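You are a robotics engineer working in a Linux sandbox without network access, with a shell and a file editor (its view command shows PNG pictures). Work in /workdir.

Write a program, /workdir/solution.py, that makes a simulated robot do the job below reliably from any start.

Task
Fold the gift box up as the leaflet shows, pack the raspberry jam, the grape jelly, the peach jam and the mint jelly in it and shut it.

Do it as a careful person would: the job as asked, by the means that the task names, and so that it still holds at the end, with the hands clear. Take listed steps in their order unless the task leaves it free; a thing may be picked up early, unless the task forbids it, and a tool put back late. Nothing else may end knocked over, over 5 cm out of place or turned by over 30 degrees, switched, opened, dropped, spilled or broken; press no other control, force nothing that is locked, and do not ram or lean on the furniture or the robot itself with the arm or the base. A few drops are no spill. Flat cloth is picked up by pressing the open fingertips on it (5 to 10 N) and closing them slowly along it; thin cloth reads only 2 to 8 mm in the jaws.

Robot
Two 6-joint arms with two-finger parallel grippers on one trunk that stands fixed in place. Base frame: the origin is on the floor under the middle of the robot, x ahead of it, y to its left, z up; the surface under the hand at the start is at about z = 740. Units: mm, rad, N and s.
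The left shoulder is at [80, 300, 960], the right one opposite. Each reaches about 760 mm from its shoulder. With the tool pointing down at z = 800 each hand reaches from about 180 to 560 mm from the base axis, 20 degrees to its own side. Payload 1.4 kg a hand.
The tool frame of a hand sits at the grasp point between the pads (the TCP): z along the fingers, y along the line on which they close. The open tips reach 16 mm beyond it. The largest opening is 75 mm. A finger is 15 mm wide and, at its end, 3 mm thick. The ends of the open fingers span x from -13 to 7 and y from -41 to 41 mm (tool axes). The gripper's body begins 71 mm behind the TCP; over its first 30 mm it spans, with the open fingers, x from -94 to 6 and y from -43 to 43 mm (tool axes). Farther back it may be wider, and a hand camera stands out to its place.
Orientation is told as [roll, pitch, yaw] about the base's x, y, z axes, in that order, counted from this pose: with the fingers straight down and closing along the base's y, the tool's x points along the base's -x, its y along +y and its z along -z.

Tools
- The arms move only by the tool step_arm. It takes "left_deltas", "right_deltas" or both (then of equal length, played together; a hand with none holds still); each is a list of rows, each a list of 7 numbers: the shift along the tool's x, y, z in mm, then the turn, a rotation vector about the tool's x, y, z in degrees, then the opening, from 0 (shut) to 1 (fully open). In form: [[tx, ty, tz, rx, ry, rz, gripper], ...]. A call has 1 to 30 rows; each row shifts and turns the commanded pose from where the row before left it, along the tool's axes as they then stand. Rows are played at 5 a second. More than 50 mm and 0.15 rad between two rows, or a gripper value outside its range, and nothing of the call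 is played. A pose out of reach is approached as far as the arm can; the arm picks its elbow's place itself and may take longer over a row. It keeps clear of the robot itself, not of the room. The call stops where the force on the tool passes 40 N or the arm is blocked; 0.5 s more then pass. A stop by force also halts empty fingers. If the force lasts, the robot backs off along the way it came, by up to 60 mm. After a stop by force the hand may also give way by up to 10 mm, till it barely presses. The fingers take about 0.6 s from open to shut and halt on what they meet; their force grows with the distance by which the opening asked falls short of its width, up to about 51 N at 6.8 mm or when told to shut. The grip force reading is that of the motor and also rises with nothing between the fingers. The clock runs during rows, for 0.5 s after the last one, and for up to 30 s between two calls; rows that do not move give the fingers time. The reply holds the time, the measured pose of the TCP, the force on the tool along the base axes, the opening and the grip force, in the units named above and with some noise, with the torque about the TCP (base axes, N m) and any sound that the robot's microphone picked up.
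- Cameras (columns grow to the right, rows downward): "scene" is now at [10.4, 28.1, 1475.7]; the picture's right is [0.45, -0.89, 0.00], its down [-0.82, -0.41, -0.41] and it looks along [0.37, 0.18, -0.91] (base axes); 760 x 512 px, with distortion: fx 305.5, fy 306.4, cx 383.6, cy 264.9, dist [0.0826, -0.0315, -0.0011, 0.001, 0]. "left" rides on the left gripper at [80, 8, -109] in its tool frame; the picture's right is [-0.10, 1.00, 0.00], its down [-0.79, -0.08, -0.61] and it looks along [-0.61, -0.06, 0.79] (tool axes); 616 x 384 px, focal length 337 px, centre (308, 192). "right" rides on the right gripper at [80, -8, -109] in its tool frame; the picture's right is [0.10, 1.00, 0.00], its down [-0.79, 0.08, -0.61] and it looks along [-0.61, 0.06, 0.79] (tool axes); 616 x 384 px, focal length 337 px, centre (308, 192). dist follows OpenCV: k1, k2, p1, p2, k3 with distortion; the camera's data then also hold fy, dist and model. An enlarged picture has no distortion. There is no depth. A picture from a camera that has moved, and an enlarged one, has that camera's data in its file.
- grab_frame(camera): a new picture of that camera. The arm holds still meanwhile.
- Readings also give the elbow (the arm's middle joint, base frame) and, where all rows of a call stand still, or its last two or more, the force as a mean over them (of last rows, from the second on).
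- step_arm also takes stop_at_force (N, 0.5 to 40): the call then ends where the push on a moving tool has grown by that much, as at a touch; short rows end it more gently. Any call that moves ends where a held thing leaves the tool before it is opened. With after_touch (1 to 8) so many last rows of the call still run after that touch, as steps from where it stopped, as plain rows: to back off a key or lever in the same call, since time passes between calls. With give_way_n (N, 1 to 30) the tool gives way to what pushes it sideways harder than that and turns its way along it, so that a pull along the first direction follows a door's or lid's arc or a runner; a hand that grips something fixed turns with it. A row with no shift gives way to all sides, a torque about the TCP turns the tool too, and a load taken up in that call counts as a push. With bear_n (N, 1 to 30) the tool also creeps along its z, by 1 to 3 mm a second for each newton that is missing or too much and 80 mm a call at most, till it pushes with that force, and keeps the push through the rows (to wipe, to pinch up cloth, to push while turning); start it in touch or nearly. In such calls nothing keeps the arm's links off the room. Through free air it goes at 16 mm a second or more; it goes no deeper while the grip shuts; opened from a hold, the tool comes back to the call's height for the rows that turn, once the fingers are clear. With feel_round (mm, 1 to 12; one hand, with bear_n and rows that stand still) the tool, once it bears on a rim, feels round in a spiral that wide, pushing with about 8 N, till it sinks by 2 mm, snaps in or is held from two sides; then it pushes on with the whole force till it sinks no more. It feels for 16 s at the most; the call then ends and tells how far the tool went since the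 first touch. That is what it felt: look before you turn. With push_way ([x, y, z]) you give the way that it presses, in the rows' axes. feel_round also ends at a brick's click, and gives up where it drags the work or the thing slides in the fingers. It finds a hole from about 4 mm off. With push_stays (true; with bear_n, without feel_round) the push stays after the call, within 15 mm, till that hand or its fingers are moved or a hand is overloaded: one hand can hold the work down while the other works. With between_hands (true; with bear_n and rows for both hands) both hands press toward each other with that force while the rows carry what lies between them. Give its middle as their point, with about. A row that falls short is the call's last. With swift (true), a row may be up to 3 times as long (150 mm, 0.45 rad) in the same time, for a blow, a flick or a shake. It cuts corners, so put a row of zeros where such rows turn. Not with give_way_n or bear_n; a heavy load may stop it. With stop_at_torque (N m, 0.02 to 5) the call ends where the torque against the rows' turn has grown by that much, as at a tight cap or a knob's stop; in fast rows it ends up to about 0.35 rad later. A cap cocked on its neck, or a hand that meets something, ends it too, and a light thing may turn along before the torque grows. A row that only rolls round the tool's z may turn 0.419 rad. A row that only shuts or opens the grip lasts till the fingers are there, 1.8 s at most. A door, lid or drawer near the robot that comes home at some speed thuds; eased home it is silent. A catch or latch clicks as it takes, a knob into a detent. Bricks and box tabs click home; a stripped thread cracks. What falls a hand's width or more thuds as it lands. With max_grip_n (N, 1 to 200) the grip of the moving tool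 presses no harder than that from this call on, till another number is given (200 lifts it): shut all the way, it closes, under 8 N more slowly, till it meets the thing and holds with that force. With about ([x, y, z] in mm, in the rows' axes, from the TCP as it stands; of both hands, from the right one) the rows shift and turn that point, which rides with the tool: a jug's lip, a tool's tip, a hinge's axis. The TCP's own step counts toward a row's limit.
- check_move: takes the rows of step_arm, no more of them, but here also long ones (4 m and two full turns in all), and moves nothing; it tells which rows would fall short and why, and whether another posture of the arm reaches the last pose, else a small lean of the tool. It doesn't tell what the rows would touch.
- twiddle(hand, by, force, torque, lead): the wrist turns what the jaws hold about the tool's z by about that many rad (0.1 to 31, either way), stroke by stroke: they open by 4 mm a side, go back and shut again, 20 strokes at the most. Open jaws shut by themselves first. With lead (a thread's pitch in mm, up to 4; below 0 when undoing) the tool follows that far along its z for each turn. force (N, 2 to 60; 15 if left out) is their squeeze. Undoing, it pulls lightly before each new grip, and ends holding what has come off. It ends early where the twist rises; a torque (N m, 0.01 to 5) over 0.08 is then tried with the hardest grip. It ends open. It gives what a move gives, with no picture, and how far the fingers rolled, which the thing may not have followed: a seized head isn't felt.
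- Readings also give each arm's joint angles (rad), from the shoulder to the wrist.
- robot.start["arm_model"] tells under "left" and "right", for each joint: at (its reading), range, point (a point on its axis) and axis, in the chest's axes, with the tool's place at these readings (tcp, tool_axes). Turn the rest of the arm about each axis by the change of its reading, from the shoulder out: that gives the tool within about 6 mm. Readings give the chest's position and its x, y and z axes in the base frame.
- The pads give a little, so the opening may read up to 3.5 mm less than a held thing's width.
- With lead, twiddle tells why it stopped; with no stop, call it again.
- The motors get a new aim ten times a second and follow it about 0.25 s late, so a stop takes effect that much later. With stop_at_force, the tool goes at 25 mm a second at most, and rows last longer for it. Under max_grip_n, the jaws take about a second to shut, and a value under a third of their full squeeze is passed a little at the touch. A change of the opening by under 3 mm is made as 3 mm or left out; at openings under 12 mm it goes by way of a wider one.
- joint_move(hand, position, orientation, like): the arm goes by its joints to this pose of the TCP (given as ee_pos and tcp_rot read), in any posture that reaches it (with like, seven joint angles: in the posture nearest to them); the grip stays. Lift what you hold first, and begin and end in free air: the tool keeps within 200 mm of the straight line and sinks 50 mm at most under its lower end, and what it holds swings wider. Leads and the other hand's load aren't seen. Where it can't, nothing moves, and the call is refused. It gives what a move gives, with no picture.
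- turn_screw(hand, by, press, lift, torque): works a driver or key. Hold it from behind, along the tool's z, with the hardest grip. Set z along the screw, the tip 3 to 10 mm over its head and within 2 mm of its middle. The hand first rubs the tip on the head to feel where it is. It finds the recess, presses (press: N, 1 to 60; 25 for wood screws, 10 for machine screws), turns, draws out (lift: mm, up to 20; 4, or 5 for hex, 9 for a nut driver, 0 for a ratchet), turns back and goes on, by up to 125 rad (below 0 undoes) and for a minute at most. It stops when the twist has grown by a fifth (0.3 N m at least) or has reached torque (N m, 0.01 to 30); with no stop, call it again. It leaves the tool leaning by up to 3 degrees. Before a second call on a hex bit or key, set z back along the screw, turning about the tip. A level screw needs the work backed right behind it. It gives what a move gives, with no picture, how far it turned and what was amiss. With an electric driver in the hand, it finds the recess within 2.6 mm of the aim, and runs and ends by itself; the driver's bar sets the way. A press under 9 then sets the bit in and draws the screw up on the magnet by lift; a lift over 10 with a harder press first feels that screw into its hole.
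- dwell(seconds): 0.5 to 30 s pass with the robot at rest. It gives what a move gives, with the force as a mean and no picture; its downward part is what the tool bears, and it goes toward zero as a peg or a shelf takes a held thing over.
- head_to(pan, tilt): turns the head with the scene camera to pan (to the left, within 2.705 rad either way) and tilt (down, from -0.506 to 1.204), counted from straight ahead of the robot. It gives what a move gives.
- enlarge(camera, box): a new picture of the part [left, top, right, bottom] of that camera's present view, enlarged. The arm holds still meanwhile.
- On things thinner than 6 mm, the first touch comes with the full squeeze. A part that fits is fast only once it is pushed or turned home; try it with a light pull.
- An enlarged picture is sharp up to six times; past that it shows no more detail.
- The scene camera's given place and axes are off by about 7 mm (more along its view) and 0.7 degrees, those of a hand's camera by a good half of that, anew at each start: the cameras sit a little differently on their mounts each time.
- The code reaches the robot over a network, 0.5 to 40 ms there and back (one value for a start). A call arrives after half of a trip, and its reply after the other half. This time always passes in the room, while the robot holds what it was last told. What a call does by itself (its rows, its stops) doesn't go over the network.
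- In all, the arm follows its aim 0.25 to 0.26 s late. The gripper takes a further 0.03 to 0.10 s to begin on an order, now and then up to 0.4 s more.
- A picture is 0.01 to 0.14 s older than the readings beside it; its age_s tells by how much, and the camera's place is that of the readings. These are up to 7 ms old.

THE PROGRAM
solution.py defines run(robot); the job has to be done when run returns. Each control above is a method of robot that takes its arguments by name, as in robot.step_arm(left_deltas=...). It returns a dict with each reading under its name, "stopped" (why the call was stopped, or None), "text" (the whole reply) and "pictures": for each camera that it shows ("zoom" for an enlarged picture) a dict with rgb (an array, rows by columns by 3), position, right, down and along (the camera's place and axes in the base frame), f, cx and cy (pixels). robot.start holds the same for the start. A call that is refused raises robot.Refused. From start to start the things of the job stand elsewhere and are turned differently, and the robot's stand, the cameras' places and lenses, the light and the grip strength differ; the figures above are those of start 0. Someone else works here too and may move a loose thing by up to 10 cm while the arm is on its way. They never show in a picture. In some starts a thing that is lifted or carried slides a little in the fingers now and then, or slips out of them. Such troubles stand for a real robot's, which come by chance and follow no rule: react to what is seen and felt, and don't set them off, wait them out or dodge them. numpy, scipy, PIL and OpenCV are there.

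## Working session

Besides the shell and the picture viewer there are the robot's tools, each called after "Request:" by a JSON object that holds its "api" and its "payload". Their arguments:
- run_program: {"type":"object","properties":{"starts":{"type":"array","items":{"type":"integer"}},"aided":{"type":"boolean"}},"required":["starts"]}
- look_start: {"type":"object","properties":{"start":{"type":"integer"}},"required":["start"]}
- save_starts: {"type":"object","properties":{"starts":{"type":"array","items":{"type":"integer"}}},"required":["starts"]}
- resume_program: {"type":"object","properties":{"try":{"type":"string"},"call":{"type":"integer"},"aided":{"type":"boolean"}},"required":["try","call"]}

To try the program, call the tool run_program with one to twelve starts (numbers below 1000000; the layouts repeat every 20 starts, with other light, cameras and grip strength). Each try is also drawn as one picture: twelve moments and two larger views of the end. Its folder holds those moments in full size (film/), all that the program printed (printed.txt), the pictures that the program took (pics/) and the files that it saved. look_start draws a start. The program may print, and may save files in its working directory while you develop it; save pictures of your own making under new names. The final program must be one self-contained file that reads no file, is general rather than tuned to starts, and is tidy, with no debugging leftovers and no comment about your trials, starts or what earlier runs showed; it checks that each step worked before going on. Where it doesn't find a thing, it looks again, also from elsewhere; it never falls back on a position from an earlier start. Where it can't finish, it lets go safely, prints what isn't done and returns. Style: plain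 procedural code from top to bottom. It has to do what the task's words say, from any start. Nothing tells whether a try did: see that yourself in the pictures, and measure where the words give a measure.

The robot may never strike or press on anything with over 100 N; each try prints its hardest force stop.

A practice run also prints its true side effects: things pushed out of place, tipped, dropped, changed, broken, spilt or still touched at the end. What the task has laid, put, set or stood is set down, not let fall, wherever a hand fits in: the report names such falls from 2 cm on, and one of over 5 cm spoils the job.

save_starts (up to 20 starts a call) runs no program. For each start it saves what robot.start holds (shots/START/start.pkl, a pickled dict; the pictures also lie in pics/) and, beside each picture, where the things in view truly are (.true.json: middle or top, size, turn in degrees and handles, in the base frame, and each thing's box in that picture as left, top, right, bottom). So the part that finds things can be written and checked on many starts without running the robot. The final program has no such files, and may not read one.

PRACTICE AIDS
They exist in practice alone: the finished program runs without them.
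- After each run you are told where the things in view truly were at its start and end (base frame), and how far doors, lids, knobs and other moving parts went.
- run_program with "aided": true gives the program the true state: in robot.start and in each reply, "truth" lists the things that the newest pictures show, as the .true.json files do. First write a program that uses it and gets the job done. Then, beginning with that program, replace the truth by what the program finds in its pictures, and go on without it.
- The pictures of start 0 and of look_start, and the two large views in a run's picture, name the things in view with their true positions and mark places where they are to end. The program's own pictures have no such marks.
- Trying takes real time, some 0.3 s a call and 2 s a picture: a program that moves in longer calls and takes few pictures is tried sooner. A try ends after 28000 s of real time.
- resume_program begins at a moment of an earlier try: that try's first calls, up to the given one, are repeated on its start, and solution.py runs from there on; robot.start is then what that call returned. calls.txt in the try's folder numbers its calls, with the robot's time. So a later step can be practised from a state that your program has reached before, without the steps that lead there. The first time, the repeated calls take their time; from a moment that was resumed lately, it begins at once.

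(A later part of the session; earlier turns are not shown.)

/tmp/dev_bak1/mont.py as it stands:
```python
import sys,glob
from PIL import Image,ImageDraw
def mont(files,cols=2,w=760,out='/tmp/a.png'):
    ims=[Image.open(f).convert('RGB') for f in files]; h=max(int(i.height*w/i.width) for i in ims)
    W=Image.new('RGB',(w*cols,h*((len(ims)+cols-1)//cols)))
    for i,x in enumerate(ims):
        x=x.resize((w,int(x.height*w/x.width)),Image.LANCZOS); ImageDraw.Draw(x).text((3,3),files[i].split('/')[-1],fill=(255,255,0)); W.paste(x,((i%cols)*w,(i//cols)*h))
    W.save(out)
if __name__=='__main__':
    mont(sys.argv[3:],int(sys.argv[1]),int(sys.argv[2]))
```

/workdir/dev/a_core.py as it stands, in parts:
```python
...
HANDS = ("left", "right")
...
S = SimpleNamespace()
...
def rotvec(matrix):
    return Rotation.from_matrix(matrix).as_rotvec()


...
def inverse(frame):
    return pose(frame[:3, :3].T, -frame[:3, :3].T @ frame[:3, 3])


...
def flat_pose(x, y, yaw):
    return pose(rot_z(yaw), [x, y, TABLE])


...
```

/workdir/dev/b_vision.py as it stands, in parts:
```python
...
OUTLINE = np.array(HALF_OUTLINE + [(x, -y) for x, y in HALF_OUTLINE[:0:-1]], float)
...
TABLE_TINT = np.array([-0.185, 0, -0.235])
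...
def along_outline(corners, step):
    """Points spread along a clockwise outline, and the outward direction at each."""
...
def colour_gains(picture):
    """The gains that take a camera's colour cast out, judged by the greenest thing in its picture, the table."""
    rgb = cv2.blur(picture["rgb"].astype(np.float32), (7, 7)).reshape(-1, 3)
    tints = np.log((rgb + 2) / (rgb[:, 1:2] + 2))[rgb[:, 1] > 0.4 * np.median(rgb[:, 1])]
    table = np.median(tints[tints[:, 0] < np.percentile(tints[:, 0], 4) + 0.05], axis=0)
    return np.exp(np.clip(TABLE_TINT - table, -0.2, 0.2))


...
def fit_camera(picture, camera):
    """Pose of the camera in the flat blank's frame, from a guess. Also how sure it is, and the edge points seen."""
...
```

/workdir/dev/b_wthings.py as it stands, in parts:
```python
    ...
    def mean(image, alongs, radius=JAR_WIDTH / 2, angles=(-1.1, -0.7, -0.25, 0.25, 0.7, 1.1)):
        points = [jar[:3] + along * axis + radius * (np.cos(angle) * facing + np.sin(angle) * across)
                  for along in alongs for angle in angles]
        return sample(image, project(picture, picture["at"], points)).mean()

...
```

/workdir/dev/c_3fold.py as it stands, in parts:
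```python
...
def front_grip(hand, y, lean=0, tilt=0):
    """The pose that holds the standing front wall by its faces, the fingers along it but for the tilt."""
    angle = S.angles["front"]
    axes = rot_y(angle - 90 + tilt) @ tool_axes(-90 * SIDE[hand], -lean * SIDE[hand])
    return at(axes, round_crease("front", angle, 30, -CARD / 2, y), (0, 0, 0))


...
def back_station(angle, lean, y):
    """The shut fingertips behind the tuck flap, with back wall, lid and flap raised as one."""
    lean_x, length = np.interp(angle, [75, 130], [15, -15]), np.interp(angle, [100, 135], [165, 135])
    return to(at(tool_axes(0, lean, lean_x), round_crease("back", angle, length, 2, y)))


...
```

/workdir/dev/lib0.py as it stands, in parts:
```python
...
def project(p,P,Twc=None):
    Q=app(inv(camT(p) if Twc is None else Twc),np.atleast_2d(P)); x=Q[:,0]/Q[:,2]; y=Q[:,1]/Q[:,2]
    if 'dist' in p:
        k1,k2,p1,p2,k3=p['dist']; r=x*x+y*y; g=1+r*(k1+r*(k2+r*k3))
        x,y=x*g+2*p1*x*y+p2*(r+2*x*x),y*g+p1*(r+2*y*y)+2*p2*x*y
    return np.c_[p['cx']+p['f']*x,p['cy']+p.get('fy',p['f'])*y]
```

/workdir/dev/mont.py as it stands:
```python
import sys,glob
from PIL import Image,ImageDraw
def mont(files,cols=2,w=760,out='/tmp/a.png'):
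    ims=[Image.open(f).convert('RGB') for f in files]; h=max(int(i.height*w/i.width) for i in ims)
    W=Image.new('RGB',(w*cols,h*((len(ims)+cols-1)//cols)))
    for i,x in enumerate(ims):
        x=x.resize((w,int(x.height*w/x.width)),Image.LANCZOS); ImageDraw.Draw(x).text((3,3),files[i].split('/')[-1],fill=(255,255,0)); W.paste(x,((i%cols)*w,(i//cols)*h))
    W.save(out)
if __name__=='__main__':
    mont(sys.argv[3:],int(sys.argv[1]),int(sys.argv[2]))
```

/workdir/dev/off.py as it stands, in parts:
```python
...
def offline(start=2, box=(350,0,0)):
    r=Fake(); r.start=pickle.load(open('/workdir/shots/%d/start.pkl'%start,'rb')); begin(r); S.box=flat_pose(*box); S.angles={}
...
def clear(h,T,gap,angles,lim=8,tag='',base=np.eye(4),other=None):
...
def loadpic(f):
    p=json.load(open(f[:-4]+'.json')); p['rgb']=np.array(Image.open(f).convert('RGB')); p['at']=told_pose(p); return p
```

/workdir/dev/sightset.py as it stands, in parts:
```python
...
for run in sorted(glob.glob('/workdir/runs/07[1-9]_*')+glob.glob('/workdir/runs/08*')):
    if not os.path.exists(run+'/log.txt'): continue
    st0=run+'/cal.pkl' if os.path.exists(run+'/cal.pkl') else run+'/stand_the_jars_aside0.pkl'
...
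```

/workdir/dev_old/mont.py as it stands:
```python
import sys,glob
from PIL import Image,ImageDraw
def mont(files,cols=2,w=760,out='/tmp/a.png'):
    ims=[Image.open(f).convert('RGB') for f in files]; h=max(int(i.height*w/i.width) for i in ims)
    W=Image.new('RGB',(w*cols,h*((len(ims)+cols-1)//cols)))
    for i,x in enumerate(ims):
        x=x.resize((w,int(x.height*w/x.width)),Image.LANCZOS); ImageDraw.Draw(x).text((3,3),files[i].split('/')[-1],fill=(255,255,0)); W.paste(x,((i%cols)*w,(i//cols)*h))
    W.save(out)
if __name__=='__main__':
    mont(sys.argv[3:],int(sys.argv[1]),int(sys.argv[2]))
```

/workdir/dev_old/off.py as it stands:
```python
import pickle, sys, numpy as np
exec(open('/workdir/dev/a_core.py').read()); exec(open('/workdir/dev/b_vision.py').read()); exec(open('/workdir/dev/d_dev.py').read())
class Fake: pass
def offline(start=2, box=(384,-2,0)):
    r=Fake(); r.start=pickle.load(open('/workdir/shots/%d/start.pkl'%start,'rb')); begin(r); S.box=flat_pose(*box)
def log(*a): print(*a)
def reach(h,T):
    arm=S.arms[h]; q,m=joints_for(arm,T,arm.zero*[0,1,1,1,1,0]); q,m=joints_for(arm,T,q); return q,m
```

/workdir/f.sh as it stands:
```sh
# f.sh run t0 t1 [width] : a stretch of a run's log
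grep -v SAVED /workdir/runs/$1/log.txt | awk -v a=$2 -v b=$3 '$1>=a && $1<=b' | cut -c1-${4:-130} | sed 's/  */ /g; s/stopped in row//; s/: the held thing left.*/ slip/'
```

Request:
{"api": "save_starts", "payload": {"starts": [5000,5001,5002,5003,5004,5005,5006,5007,5008,5009,5010,5011,5012,5013,5014,5015,5016,5017,5018,5019]}}

```text
shots/5000: start.pkl, pics/000_scene.true.json, pics/000_right.true.json, pics/000_left.true.json
shots/5001: start.pkl, pics/000_scene.true.json, pics/000_right.true.json, pics/000_left.true.json
shots/5002: start.pkl, pics/000_scene.true.json, pics/000_right.true.json, pics/000_left.true.json
shots/5003: start.pkl, pics/000_scene.true.json, pics/000_right.true.json, pics/000_left.true.json
shots/5004: start.pkl, pics/000_scene.true.json, pics/000_right.true.json, pics/000_left.true.json
shots/5005: start.pkl, pics/000_scene.true.json, pics/000_right.true.json, pics/000_left.true.json
shots/5006: start.pkl, pics/000_scene.true.json, pics/000_right.true.json, pics/000_left.true.json
shots/5007: start.pkl, pics/000_scene.true.json, pics/000_right.true.json, pics/000_left.true.json
shots/5008: start.pkl, pics/000_scene.true.json, pics/000_right.true.json, pics/000_left.true.json
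shots/5009: start.pkl, pics/000_scene.true.json, pics/000_right.true.json, pics/000_left.true.json
shots/5010: start.pkl, pics/000_scene.true.json, pics/000_right.true.json, pics/000_left.true.json
shots/5011: start.pkl, pics/000_scene.true.json, pics/000_right.true.json, pics/000_left.true.json
shots/5012: start.pkl, pics/000_scene.true.json, pics/000_right.true.json, pics/000_left.true.json
shots/5013: start.pkl, pics/000_scene.true.json, pics/000_right.true.json, pics/000_left.true.json
shots/5014: start.pkl, pics/000_scene.true.json, pics/000_right.true.json, pics/000_left.true.json
shots/5015: start.pkl, pics/000_scene.true.json, pics/000_right.true.json, pics/000_left.true.json
shots/5016: start.pkl, pics/000_scene.true.json, pics/000_right.true.json, pics/000_left.true.json
shots/5017: start.pkl, pics/000_scene.true.json, pics/000_right.true.json, pics/000_left.true.json
shots/5018: start.pkl, pics/000_scene.true.json, pics/000_right.true.json, pics/000_left.true.json
shots/5019: start.pkl, pics/000_scene.true.json, pics/000_right.true.json, pics/000_left.true.json
```

```bash
cd /workdir; sh f.sh 081_start244 630 700 200
```

```text
 630.3 f r 106,-62,152 e -5,2,3 F 3,-1,-1 g0 
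 631.2 f r 78,-58,164 e 1,-2,-2 F 0,-1,0 g0 
 632.2 f r 67,-61,166 e -5,1,-1 F 5,1,-2 g0 the left forearm leant on something, up to 4 N
 632.9 f r 62,-63,166 e -11,3,0 F 7,-1,1 g0 the left forearm leant on something, up to 9 N
 640.0 LOOK 400,16,1 true 400,16,1 back=89 front=90
 640.0 jars {'g': '536,328', 'r': '652,281', 'm': '501,-436', 'p': '539,-306'} None
 640.0 ===== pack all the jars 0
 646.5 sight r 652,281 652,281
 647.7 sight r 652,281 652,280
 651.6 jar l 261,255,27 e 0,-1,0 F -1,0,0 g42 
 653.0 tight way left 1191.5 14
 653.0 MISS left 49.8 [-0.2 1.2 0.4 1.2 1. -0.9]
 653.0 TROUBLE the left arm can't reach there
 664.4 LOOK 400,16,1 true 400,16,1 lid=-2 front=90 back=90
 664.4 jars {'g': '536,328', 'r': '647,280', 'm': '501,-436', 'p': '539,-306'} None
 664.4 ===== pack all the jars 1
 669.8 sight r 647,280 649,280
 671.0 sight r 649,280 648,280
 675.2 jar l 253,254,25 e 3,1,2 F -1,0,1 g42 
 684.7 set l 14,74,31 e -2,1,-1 F 0,0,0 g42 
 690.7 LOOK 401,16,1 true 401,16,1 lid=-2 front=90 back=90
 690.7 packed ['r'] ['11,72']
 690.7 jars {'g': '536,328', 'm': '501,-436', 'p': '539,-306'} None
 690.7 ===== pack all the jars 2
 694.3 sight g 536,328 534,329
 695.5 sight g 534,329 533,329
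 699.4 jar l 147,308,30 e -3,1,-3 F 0,1,0 g42 
```

```bash
cd /workdir; grep -H "leant" runs/079*/log.txt runs/08*/log.txt | sed 's/runs\///; s/\/log.txt//' | cut -c1-170 | head -70; grep -l "leant" runs/079*/log.txt runs/08*/log.txt | wc -l
```

```text
079_start212: 612.3  f r 62,-62,166 e -11,2,0 F 6,0,0 g0   the left forearm leant on something, up to 6 N
079_start213: 570.8  f r 58,-61,165 e -8,1,1 F 1,1,-2 g0   the left forearm leant on something, up to 5 N
079_start214: 618.7  f r 60,-61,166 e -9,1,1 F 5,1,-2 g0   the left forearm leant on something, up to 7 N
079_start217: 553.0  f r 62,-62,165 e -11,2,1 F 8,-1,-1 g0   the left forearm leant on something, up to 6 N
079_start218: 636.0  f r 60,-61,166 e -9,1,0 F 2,0,-1 g0   the left forearm leant on something, up to 7 N
079_start219: 601.1  f r 61,-61,166 e -10,1,1 F 4,0,-1 g0   the left forearm leant on something, up to 5 N
079_start220: 573.7  f r 62,-62,166 e -11,2,0 F 6,0,1 g0   the left forearm leant on something, up to 8 N
079_start222: 618.2  f r 61,-62,165 e -10,2,1 F 8,0,-2 g0   the left forearm leant on something, up to 6 N
079_start223: 612.1  f r 61,-61,164 e -11,1,2 F 2,-1,-2 g0   the left forearm leant on something, up to 5 N
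080_start224: 571.8  f r 60,-61,166 e -9,1,0 F 5,-1,-2 g0   the left forearm leant on something, up to 4 N
080_start225: 626.3  f r 61,-61,167 e -10,1,-1 F 5,0,-2 g0   the left forearm leant on something, up to 5 N
080_start226: 614.7  f r 60,-63,166 e -10,3,1 F 4,-1,-2 g0   the left forearm leant on something, up to 5 N
080_start228: 582.2  f r 59,-61,166 e -8,1,1 F 2,2,-1 g0   the left forearm leant on something, up to 4 N
080_start229: 656.5  f r 59,-60,167 e -8,0,0 F 5,1,-1 g0   the left forearm leant on something, up to 4 N
080_start230: 569.2  f r 60,-61,165 e -9,1,1 F 2,0,-2 g0   the left forearm leant on something, up to 5 N
080_start231: 689.2  f r 61,-64,165 e -11,4,1 F 9,-1,-2 g0   the left forearm leant on something, up to 6 N
080_start232: 644.9  f r 63,-62,166 e -12,2,1 F 7,-1,-1 g0   the left forearm leant on something, up to 7 N
080_start233: 566.4  f r 61,-61,165 e -10,1,1 F 7,-1,-3 g0   the left forearm leant on something, up to 5 N
080_start235: 596.4  f r 59,-62,165 e -8,2,2 F 6,-1,-2 g0   the left forearm leant on something, up to 4 N
081_start227: 574.5  f r 62,-61,167 e -11,1,0 F 8,-1,0 g0   the left forearm leant on something, up to 7 N
081_start236: 612.5  f r 59,-62,165 e -8,2,1 F 2,-1,-2 g0   the left forearm leant on something, up to 6 N
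081_start237: 538.7  f r 61,-60,167 e -10,0,-1 F 4,0,1 g0   the left forearm leant on something, up to 5 N
081_start238: 618.5  f r 62,-61,165 e -11,1,1 F 6,-2,-1 g0   the left forearm leant on something, up to 6 N
081_start239: 565.0  f r 61,-62,166 e -11,2,1 F 6,-1,-1 g0   the left forearm leant on something, up to 5 N
081_start240: 588.7  f r 61,-61,166 e -10,1,0 F 3,-1,-2 g0   the left forearm leant on something, up to 6 N
081_start243: 636.7  f r 59,-61,166 e -8,1,0 F 4,1,-1 g0   the left forearm leant on something, up to 4 N
081_start244: 632.2  f r 67,-61,166 e -5,1,-1 F 5,1,-2 g0   the left forearm leant on something, up to 4 N
081_start244: 632.9  f r 62,-63,166 e -11,3,0 F 7,-1,1 g0   the left forearm leant on something, up to 9 N
081_start245: 591.6  f r 59,-61,167 e -9,1,-1 F 6,-1,1 g0   the left forearm leant on something, up to 6 N
081_start247: 620.2  f r 60,-62,166 e -9,2,1 F 8,-1,-2 g0   the left forearm leant on something, up to 5 N
29
```

Request:
{"api": "save_starts", "payload": {"starts": [5020,5021,5022,5023,5024,5025,5026,5027,5028,5029,5030,5031,5032,5033,5034,5035,5036,5037,5038,5039]}}

```text
shots/5020: start.pkl, pics/000_scene.true.json, pics/000_right.true.json, pics/000_left.true.json
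shots/5021: start.pkl, pics/000_scene.true.json, pics/000_right.true.json, pics/000_left.true.json
shots/5022: start.pkl, pics/000_scene.true.json, pics/000_right.true.json, pics/000_left.true.json
shots/5023: start.pkl, pics/000_scene.true.json, pics/000_right.true.json, pics/000_left.true.json
shots/5024: start.pkl, pics/000_scene.true.json, pics/000_right.true.json, pics/000_left.true.json
shots/5025: start.pkl, pics/000_scene.true.json, pics/000_right.true.json, pics/000_left.true.json
shots/5026: start.pkl, pics/000_scene.true.json, pics/000_right.true.json, pics/000_left.true.json
shots/5027: start.pkl, pics/000_scene.true.json, pics/000_right.true.json, pics/000_left.true.json
shots/5028: start.pkl, pics/000_scene.true.json, pics/000_right.true.json, pics/000_left.true.json
shots/5029: start.pkl, pics/000_scene.true.json, pics/000_right.true.json, pics/000_left.true.json
shots/5030: start.pkl, pics/000_scene.true.json, pics/000_right.true.json, pics/000_left.true.json
shots/5031: start.pkl, pics/000_scene.true.json, pics/000_right.true.json, pics/000_left.true.json
shots/5032: start.pkl, pics/000_scene.true.json, pics/000_right.true.json, pics/000_left.true.json
shots/5033: start.pkl, pics/000_scene.true.json, pics/000_right.true.json, pics/000_left.true.json
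shots/5034: start.pkl, pics/000_scene.true.json, pics/000_right.true.json, pics/000_left.true.json
shots/5035: start.pkl, pics/000_scene.true.json, pics/000_right.true.json, pics/000_left.true.json
shots/5036: start.pkl, pics/000_scene.true.json, pics/000_right.true.json, pics/000_left.true.json
shots/5037: start.pkl, pics/000_scene.true.json, pics/000_right.true.json, pics/000_left.true.json
shots/5038: start.pkl, pics/000_scene.true.json, pics/000_right.true.json, pics/000_left.true.json
shots/5039: start.pkl, pics/000_scene.true.json, pics/000_right.true.json, pics/000_left.true.json
```

Request:
{"api": "save_starts", "payload": {"starts": [5040,5041,5042,5043,5044,5045,5046,5047,5048,5049,5050,5051,5052,5053,5054,5055,5056,5057,5058,5059]}}

```text
shots/5040: start.pkl, pics/000_scene.true.json, pics/000_right.true.json, pics/000_left.true.json
shots/5041: start.pkl, pics/000_scene.true.json, pics/000_right.true.json, pics/000_left.true.json
shots/5042: start.pkl, pics/000_scene.true.json, pics/000_right.true.json, pics/000_left.true.json
shots/5043: start.pkl, pics/000_scene.true.json, pics/000_right.true.json, pics/000_left.true.json
shots/5044: start.pkl, pics/000_scene.true.json, pics/000_right.true.json, pics/000_left.true.json
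shots/5045: start.pkl, pics/000_scene.true.json, pics/000_right.true.json, pics/000_left.true.json
shots/5046: start.pkl, pics/000_scene.true.json, pics/000_right.true.json, pics/000_left.true.json
shots/5047: start.pkl, pics/000_scene.true.json, pics/000_right.true.json, pics/000_left.true.json
shots/5048: start.pkl, pics/000_scene.true.json, pics/000_right.true.json, pics/000_left.true.json
shots/5049: start.pkl, pics/000_scene.true.json, pics/000_right.true.json, pics/000_left.true.json
shots/5050: start.pkl, pics/000_scene.true.json, pics/000_right.true.json, pics/000_left.true.json
shots/5051: start.pkl, pics/000_scene.true.json, pics/000_right.true.json, pics/000_left.true.json
shots/5052: start.pkl, pics/000_scene.true.json, pics/000_right.true.json, pics/000_left.true.json
shots/5053: start.pkl, pics/000_scene.true.json, pics/000_right.true.json, pics/000_left.true.json
shots/5054: start.pkl, pics/000_scene.true.json, pics/000_right.true.json, pics/000_left.true.json
shots/5055: start.pkl, pics/000_scene.true.json, pics/000_right.true.json, pics/000_left.true.json
shots/5056: start.pkl, pics/000_scene.true.json, pics/000_right.true.json, pics/000_left.true.json
shots/5057: start.pkl, pics/000_scene.true.json, pics/000_right.true.json, pics/000_left.true.json
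shots/5058: start.pkl, pics/000_scene.true.json, pics/000_right.true.json, pics/000_left.true.json
shots/5059: start.pkl, pics/000_scene.true.json, pics/000_right.true.json, pics/000_left.true.json
```

Request:
{"api": "save_starts", "payload": {"starts": [5060,5061,5062,5063,5064,5065,5066,5067,5068,5069,5070,5071,5072,5073,5074,5075,5076,5077,5078,5079]}}

```text
shots/5060: start.pkl, pics/000_scene.true.json, pics/000_right.true.json, pics/000_left.true.json
shots/5061: start.pkl, pics/000_scene.true.json, pics/000_right.true.json, pics/000_left.true.json
shots/5062: start.pkl, pics/000_scene.true.json, pics/000_right.true.json, pics/000_left.true.json
shots/5063: start.pkl, pics/000_scene.true.json, pics/000_right.true.json, pics/000_left.true.json
shots/5064: start.pkl, pics/000_scene.true.json, pics/000_right.true.json, pics/000_left.true.json
shots/5065: start.pkl, pics/000_scene.true.json, pics/000_right.true.json, pics/000_left.true.json
shots/5066: start.pkl, pics/000_scene.true.json, pics/000_right.true.json, pics/000_left.true.json
shots/5067: start.pkl, pics/000_scene.true.json, pics/000_right.true.json, pics/000_left.true.json
shots/5068: start.pkl, pics/000_scene.true.json, pics/000_right.true.json, pics/000_left.true.json
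shots/5069: start.pkl, pics/000_scene.true.json, pics/000_right.true.json, pics/000_left.true.json
shots/5070: start.pkl, pics/000_scene.true.json, pics/000_right.true.json, pics/000_left.true.json
shots/5071: start.pkl, pics/000_scene.true.json, pics/000_right.true.json, pics/000_left.true.json
shots/5072: start.pkl, pics/000_scene.true.json, pics/000_right.true.json, pics/000_left.true.json
shots/5073: start.pkl, pics/000_scene.true.json, pics/000_right.true.json, pics/000_left.true.json
shots/5074: start.pkl, pics/000_scene.true.json, pics/000_right.true.json, pics/000_left.true.json
shots/5075: start.pkl, pics/000_scene.true.json, pics/000_right.true.json, pics/000_left.true.json
shots/5076: start.pkl, pics/000_scene.true.json, pics/000_right.true.json, pics/000_left.true.json
shots/5077: start.pkl, pics/000_scene.true.json, pics/000_right.true.json, pics/000_left.true.json
shots/5078: start.pkl, pics/000_scene.true.json, pics/000_right.true.json, pics/000_left.true.json
shots/5079: start.pkl, pics/000_scene.true.json, pics/000_right.true.json, pics/000_left.true.json
```

Request:
{"api": "save_starts", "payload": {"starts": [5080,5081,5082,5083,5084,5085,5086,5087,5088,5089,5090,5091,5092,5093,5094,5095,5096,5097,5098,5099]}}

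```text
shots/5080: start.pkl, pics/000_scene.true.json, pics/000_right.true.json, pics/000_left.true.json
shots/5081: start.pkl, pics/000_scene.true.json, pics/000_right.true.json, pics/000_left.true.json
shots/5082: start.pkl, pics/000_scene.true.json, pics/000_right.true.json, pics/000_left.true.json
shots/5083: start.pkl, pics/000_scene.true.json, pics/000_right.true.json, pics/000_left.true.json
shots/5084: start.pkl, pics/000_scene.true.json, pics/000_right.true.json, pics/000_left.true.json
shots/5085: start.pkl, pics/000_scene.true.json, pics/000_right.true.json, pics/000_left.true.json
shots/5086: start.pkl, pics/000_scene.true.json, pics/000_right.true.json, pics/000_left.true.json
shots/5087: start.pkl, pics/000_scene.true.json, pics/000_right.true.json, pics/000_left.true.json
shots/5088: start.pkl, pics/000_scene.true.json, pics/000_right.true.json, pics/000_left.true.json
shots/5089: start.pkl, pics/000_scene.true.json, pics/000_right.true.json, pics/000_left.true.json
shots/5090: start.pkl, pics/000_scene.true.json, pics/000_right.true.json, pics/000_left.true.json
shots/5091: start.pkl, pics/000_scene.true.json, pics/000_right.true.json, pics/000_left.true.json
shots/5092: start.pkl, pics/000_scene.true.json, pics/000_right.true.json, pics/000_left.true.json
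shots/5093: start.pkl, pics/000_scene.true.json, pics/000_right.true.json, pics/000_left.true.json
shots/5094: start.pkl, pics/000_scene.true.json, pics/000_right.true.json, pics/000_left.true.json
shots/5095: start.pkl, pics/000_scene.true.json, pics/000_right.true.json, pics/000_left.true.json
shots/5096: start.pkl, pics/000_scene.true.json, pics/000_right.true.json, pics/000_left.true.json
shots/5097: start.pkl, pics/000_scene.true.json, pics/000_right.true.json, pics/000_left.true.json
shots/5098: start.pkl, pics/000_scene.true.json, pics/000_right.true.json, pics/000_left.true.json
shots/5099: start.pkl, pics/000_scene.true.json, pics/000_right.true.json, pics/000_left.true.json
```

```bash
cd /workdir; cat > /tmp/t.py <<'E'
import glob,re,numpy as np
from PIL import Image
seen={}
for d in sorted(glob.glob('runs/*_start*'))+sorted(glob.glob('shots/*')):
    n=int(re.findall(r'\d+',d)[-1])
    if n in seen: continue
    try:
        row=[]
        for c in ('left','right','scene'):
            f=glob.glob(d+'/pics/000_%s.png'%c)+glob.glob(d+'/*%s*.png'%c)
            a=np.array(Image.open(f[0]).convert('RGB'))
            row.append((int(np.median(a[:len(a)//2,:,1])),float((a.max(2)>=250).mean())))
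        seen[n]=row
    except Exception as e: pass
print(len(seen))
for k in range(3):
    v=sorted((r[k][0],n,round(r[k][1],2)) for n,r in seen.items())
    print(v[:6],v[len(v)//2],v[-10:])
    print(sorted((round(r[k][1],2),n) for n,r in seen.items())[-8:])
E
python3 /tmp/t.py
cat > /tmp/t2.py <<'E'
exec(open('/workdir/dev/off.py').read())
offline(2,(400,0,0))
A={'front':90,'back':90}
for h in HANDS: A.update({h+' outer':90,h+' top':83,h+' inner':97,h+' front ear':90,h+' back ear':90})
S.angles=A
for y,lean,tilt in ((30,20,0),(30,20,10),(30,20,20),(50,35,0),(60,40,10),(70,30,15)):
    T=front_grip('left',y,lean,tilt)
    clear('left',T,3,A,lim=25,tag=str((y,lean,tilt)),other=('right',back_station(88,60,-60).frame,0))
E
python3 /tmp/t2.py
```

```text
179
[(103, 239, 0.0), (104, 214, 0.0), (107, 13, 0.0), (113, 5011, 0.0), (115, 10, 0.0), (116, 201, 0.0)] (142, 5038, 0.0) [(176, 176, 0.03), (181, 209, 0.01), (181, 5046, 0.06), (184, 5018, 0.06), (184, 5041, 0.04), (184, 5090, 0.02), (191, 5097, 0.08), (194, 5077, 0.07), (199, 211, 0.12), (201, 5020, 0.08)]
[(0.07, 5077), (0.07, 5094), (0.08, 217), (0.08, 5020), (0.08, 5097), (0.09, 170), (0.09, 5066), (0.12, 211)]
[(93, 6, 0.0), (96, 218, 0.0), (96, 5012, 0.0), (98, 5081, 0.0), (100, 0, 0.0), (110, 214, 0.0)] (141, 5052, 0.0) [(173, 9, 0.04), (173, 215, 0.01), (173, 5094, 0.04), (177, 5088, 0.02), (178, 5005, 0.04), (180, 5073, 0.01), (182, 211, 0.08), (184, 219, 0.02), (189, 5041, 0.14), (255, 241, 0.69)]
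[(0.05, 5054), (0.07, 237), (0.07, 5085), (0.08, 211), (0.09, 5059), (0.1, 5039), (0.14, 5041), (0.69, 241)]
[(111, 5049, 0.0), (113, 1, 0.0), (120, 244, 0.02), (120, 5061, 0.0), (121, 241, 0.0), (125, 224, 0.01)] (159, 5017, 0.01) [(192, 222, 0.02), (197, 5020, 0.04), (197, 5025, 0.07), (202, 5059, 0.05), (204, 211, 0.03), (205, 5018, 0.01), (208, 5039, 0.05), (211, 5089, 0.16), (226, 5010, 0.2), (239, 240, 0.28)]
[(0.06, 5090), (0.07, 5025), (0.07, 5051), (0.09, 154), (0.11, 5069), (0.16, 5089), (0.2, 5010), (0.28, 240)]
(30, 20, 0) l j3 1.11 q2 1.83 w [ 346.   56. 1019.] | f+/table 14, f+/floor 11@z16, f+/front 0@z16, f-/table 14, f-/floor 12@z16, f-/front -0@z4, body/front 22, wrist/tuck 6, hands 57
(30, 20, 10) l j3 0.88 q2 1.64 w [ 384.   49. 1019.] | f+/table 14, f+/floor 11@z16, f+/front -1@z10, f-/table 15, f-/floor 13@z16, f-/front -1@z-10, body/front 22, body/lid 20, body/tuck 18, wrist/tuck -1, hands 44
(30, 20, 20) l j3 0.64 q2 1.43 w [ 422.   42. 1012.] | f+/table 14, f+/floor 11@z16, f+/front -1@z12, f-/table 16, f-/floor 15@z16, f-/front -1@z-4, body/front 23, body/back 22, body/lid 2, body/tuck -1, wrist/lid 12, wrist/tuck -1, hands 39
(50, 35, 0) l j2 0.97 q2 2.08 w [ 338.  123. 1006.] | f+/table 15, f+/floor 12@z16, f+/front 0@z16, f-/table 15, f-/floor 12@z16, f-/front -0@z-18, body/front 13, wrist/tuck 4, hands 86
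(60, 40, 10) l j4 0.85 q2 1.98 w [ 372.  140. 1000.] | f+/table 15, f+/floor 12@z16, f+/front -1@z6, f+/LFE 17@z-62, f+/LO 18@z-62, f+/LT 12@z-62, f+/LI 11@z-62, f-/table 16, f-/floor 14@z16, f-/front -1@z-16, f-/LFE 18@z-62, f-/LO 19@z-62, f-/LT 14@z-62, f-/LI 13@z-62, body/front 9, body/lid 18, body/tuck 18, body/LFE 17, body/LBE 19, body/LO 14, body/LT 8, body/LI 8, wrist/lid 20, wrist/tuck -1, hands 97
(70, 30, 15) l j3 0.93 q2 1.79 w [ 399.  116. 1010.] | f+/table 14, f+/floor 11@z16, f+/front -1@z10, f+/LFE 19@z-54, f+/LO 18@z-62, f+/LT 12@z-62, f+/LI 11@z-60, f-/table 16, f-/floor 14@z16, f-/front -1@z-10, f-/LFE 19@z-54, f-/LO 21@z-58, f-/LT 15@z-56, f-/LI 15@z-54, body/front 17, body/lid 9, body/tuck 5, body/LFE 20, body/LBE 18, body/LW 17, body/LO 15, body/LT 9, body/LI 9, wrist/lid 17, wrist/tuck -1, wrist/LW 24, hands 94
```

```bash
cd /workdir; cat > /tmp/t.py <<'E'
exec(open('/workdir/dev/off.py').read())
np.set_printoptions(precision=2,linewidth=200)
P='/workdir/runs/081_start241/pics/'
p=loadpic(P+'023_right.png'); a=p['rgb']
print(a[60,80:130:2].T); print(a[20:140:6,60].T)
p=loadpic(P+'028_right.png'); a=p['rgb']
print(a[20:140:6,200].T)
p=loadpic(P+'010_left.png'); a=p['rgb']
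print(a[100,300],a[250,40], a[50,600])
for n in ('000_right','000_left','000_scene','023_right','026_right','010_left','013_left'):
    print(n, colour_gains(loadpic(P+n+'.png')))
E
python3 /tmp/t.py; python3 dev/mont.py 3 520 runs/081_start240/pics/000_scene.png shots/5010/pics/000_scene.png shots/5089/pics/000_scene.png shots/5041/pics/000_right.png shots/5020/pics/000_left.png shots/5012/pics/000_right.png
```

```text
[[226 222 215 215 251 254 255 255 254 255 255 252 255 255 255 255 255 254 254 255 254 251 253 255 255]
 [255 255 255 248 255 255 255 255 250 255 255 253 255 255 255 250 254 254 252 255 252 250 254 255 255]
 [215 213 205 200 216 208 208 203 202 206 212 207 208 213 215 208 210 211 210 212 203 206 211 213 211]]
[[168 172 178 189 207 207 214 221 225 220 219 219 221 226 222 217 215 237 237 233]
 [196 203 208 219 241 244 254 255 255 252 255 254 255 255 255 251 253 255 254 251]
 [151 155 162 175 189 197 204 209 215 207 208 206 208 213 210 205 204 227 223 223]]
[[254 255 254 252 255 254 255 252 254 255 254 253 245 228 223 189 103 255 255 255]
 [254 255 254 253 255 254 255 250 255 255 254 255 255 255 255 214 101 254 255 255]
 [250 252 248 245 252 250 254 251 254 255 253 249 237 221 218 180  63 225 243 245]]
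[150 124  88] [100 123  96] [112 137 108]
000_right [0.95 1.   0.95]
000_left [1.01 1.   1.  ]
000_scene [1.02 1.   1.01]
023_right [0.95 1.   0.95]
026_right [0.97 1.   0.97]
010_left [1. 1. 1.]
013_left [1.   1.   1.01]
```

View /tmp/a.png

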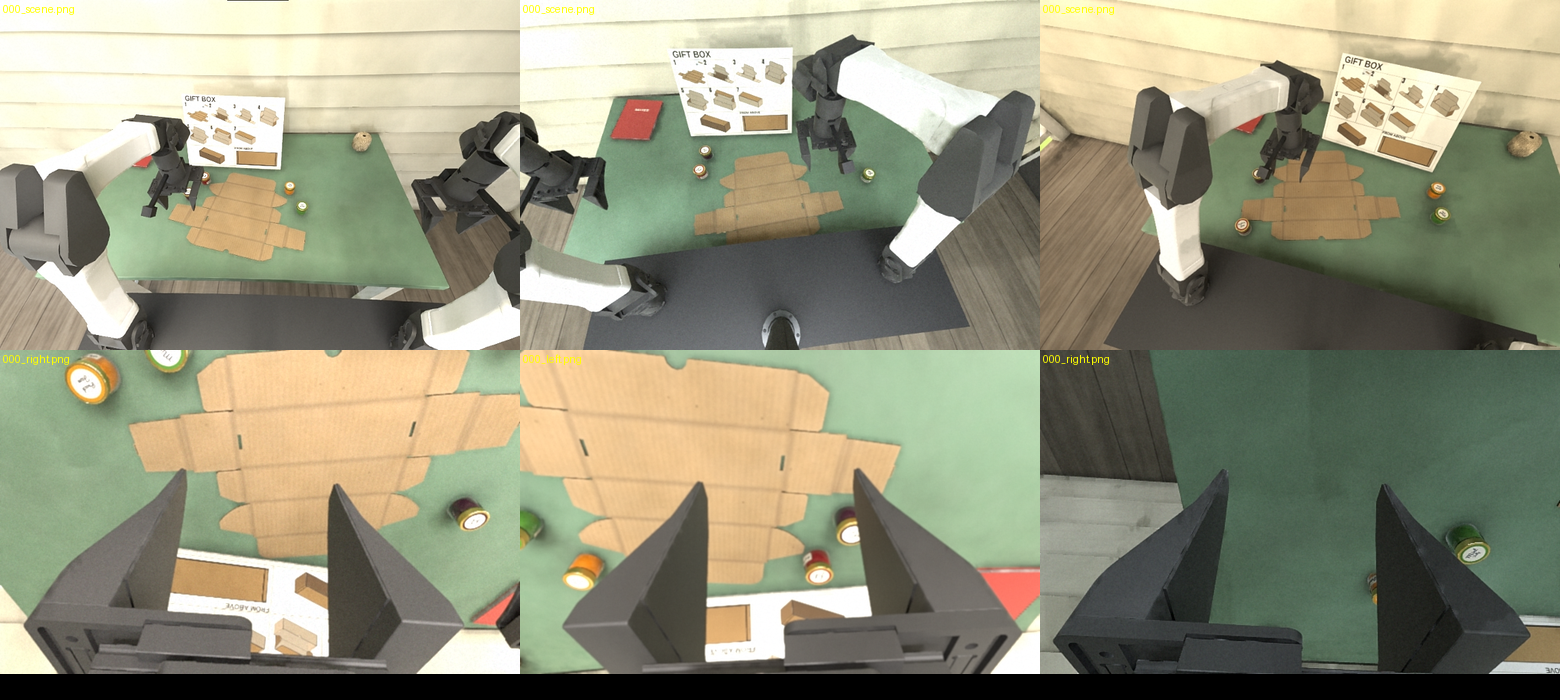

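```bash
cd /workdir; cat > /tmp/t.py <<'E'
exec(open('/workdir/dev/off.py').read())
np.set_printoptions(precision=1,linewidth=200,suppress=True)
CARD_TINT=np.array([0.19,0,-0.34])
def unclipped(rgb):
    red, green, blue = np.moveaxis(rgb.astype(np.float32), 2, 0)[..., None]
    clipped = np.clip((green - 238) / 10, 0, 1) * np.clip((238 - blue) / 10, 0, 1)
    tint = TABLE_TINT + np.clip((red - 236) / 14, 0, 1) * (CARD_TINT - TABLE_TINT)
    return 0.65 * (rgb + clipped * (np.maximum(blue * np.exp(tint - tint[..., 2:]), rgb) - rgb))
P='/workdir/runs/081_start241/pics/'
box=flat_pose(380.1,-11.7,8.3)
outs=[]
for f in sorted(glob.glob(P+'*_right.png')+glob.glob(P+'01*_left.png')):
    p=loadpic(f)
    if 'right' in f: p['rgb']=np.uint8(np.clip(unclipped(p['rgb']),0,255))
    cam,s,n=fit_camera(p,inverse(box)@p['at'])
    d=box@cam
    eye=None
    print(f[-13:],n,d[:3,3]-p['at'][:3,3],np.degrees(rotvec(d[:3,:3]@p['at'][:3,:3].T)),np.sqrt(np.diag(np.linalg.inv(s+1e-9*np.eye(6)))))
    if 'right' in f and len(outs)<6:
        im=Image.fromarray(p['rgb']); D=ImageDraw.Draw(im)
        pts=along_outline(OUTLINE,4)[0]
        D.point([tuple(x) for x in project(p,cam,np.c_[pts,np.full(len(pts),2)])],fill='blue')
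        im.save('/tmp/u%d.png'%len(outs)); outs.append('/tmp/u%d.png'%len(outs))
E
python3 /tmp/t.py; python3 dev/mont.py 3 520 /tmp/u?.png
```

```text
000_right.png 457 [-16.3   7.1 -10.2] [ 2.2 -3.6 -2.1] [1.5 1.3 1.  1.5 2.9 1.9]
/010_left.png 514 [-1.  -3.5 -3.1] [ 1.2 -0.4 -0.4] [1.  0.7 0.6 0.8 1.6 0.9]
/013_left.png 481 [-1.5 -8.1 -0.2] [ 1.4  0.  -0.4] [0.6 0.9 0.4 1.1 0.6 0.6]
/015_left.png 490 [-2.8 -9.   1.6] [ 1.8  0.5 -0.3] [0.6 0.6 0.4 0.6 0.4 0.7]
/017_left.png 418 [ 0.5 -4.4  0.2] [ 1.4 -0.5 -0.3] [0.5 1.  0.5 0.6 0.6 1.1]
023_right.png 366 [-14.3   6.8  -8.4] [ 2.3 -3.1 -2. ] [1.6 1.8 0.9 1.8 2.4 2. ]
026_right.png 322 [-18.4  -0.8 -11.5] [ 3.2 -2.7 -1.9] [1.3 1.  0.8 1.2 1.5 1.3]
028_right.png 32 [-77.3  54.7 -56.5] [ -0.9 -14.8 -10.7] [29.3 36.8 42.5 43.9 48.  18.4]
030_right.png 336 [-17.9   5.2 -13.4] [ 3.9 -2.1 -1.4] [0.9 0.7 0.8 0.6 1.4 0.9]
033_right.png 44 [ 20.6  61.7 -84.1] [ -0.9 -11.8  -5.3] [11.7 38.7 12.8 50.1 44.1 68. ]
052_right.png 203 [-15.9   7.3 -10.3] [ 2.2 -3.4 -2. ] [3.7 3.7 2.7 3.9 5.9 4.3]
055_right.png 462 [-19.2   0.9 -11.2] [ 3.1 -2.8 -1.9] [0.9 0.8 0.5 0.9 0.9 0.9]
057_right.png 106 [-18.8  -6.3  -6.2] [ 2.6 -2.5 -1.9] [2.  1.2 1.  1.6 1.  2.6]
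059_right.png 310 [-17.9   4.6 -13.4] [ 4.  -2.1 -1.4] [0.9 0.7 0.8 0.6 1.4 0.9]
062_right.png 25 [ 101.7  153.8 -215.7] [  5.9 -30.3   6.8] [ 12.9  66.5 100.5 100.3 100.   67.8]
081_right.png 253 [-15.9   4.6 -11.4] [ 2.6 -3.5 -1.9] [3.4 3.9 1.8 3.9 4.2 4.6]
084_right.png 57 [-39.   28.3 -57. ] [ -0.9 -11.5  -2.4] [15.6  5.6 10.1  6.8 19.  12.4]
087_right.png 44 [-50.3  52.3 -56.6] [  1.8 -10.2 -10.3] [3.2 2.2 1.9 2.2 2.6 1.8]
090_right.png 331 [-17.6   4.  -13.3] [ 4.  -2.1 -1.3] [0.9 0.7 0.8 0.6 1.6 0.9]
092_right.png 33 [ 16.1  66.4 -80.1] [ -2.1 -11.9  -6. ] [31.  38.2 87.2 56.5 51.2 70.4]
```

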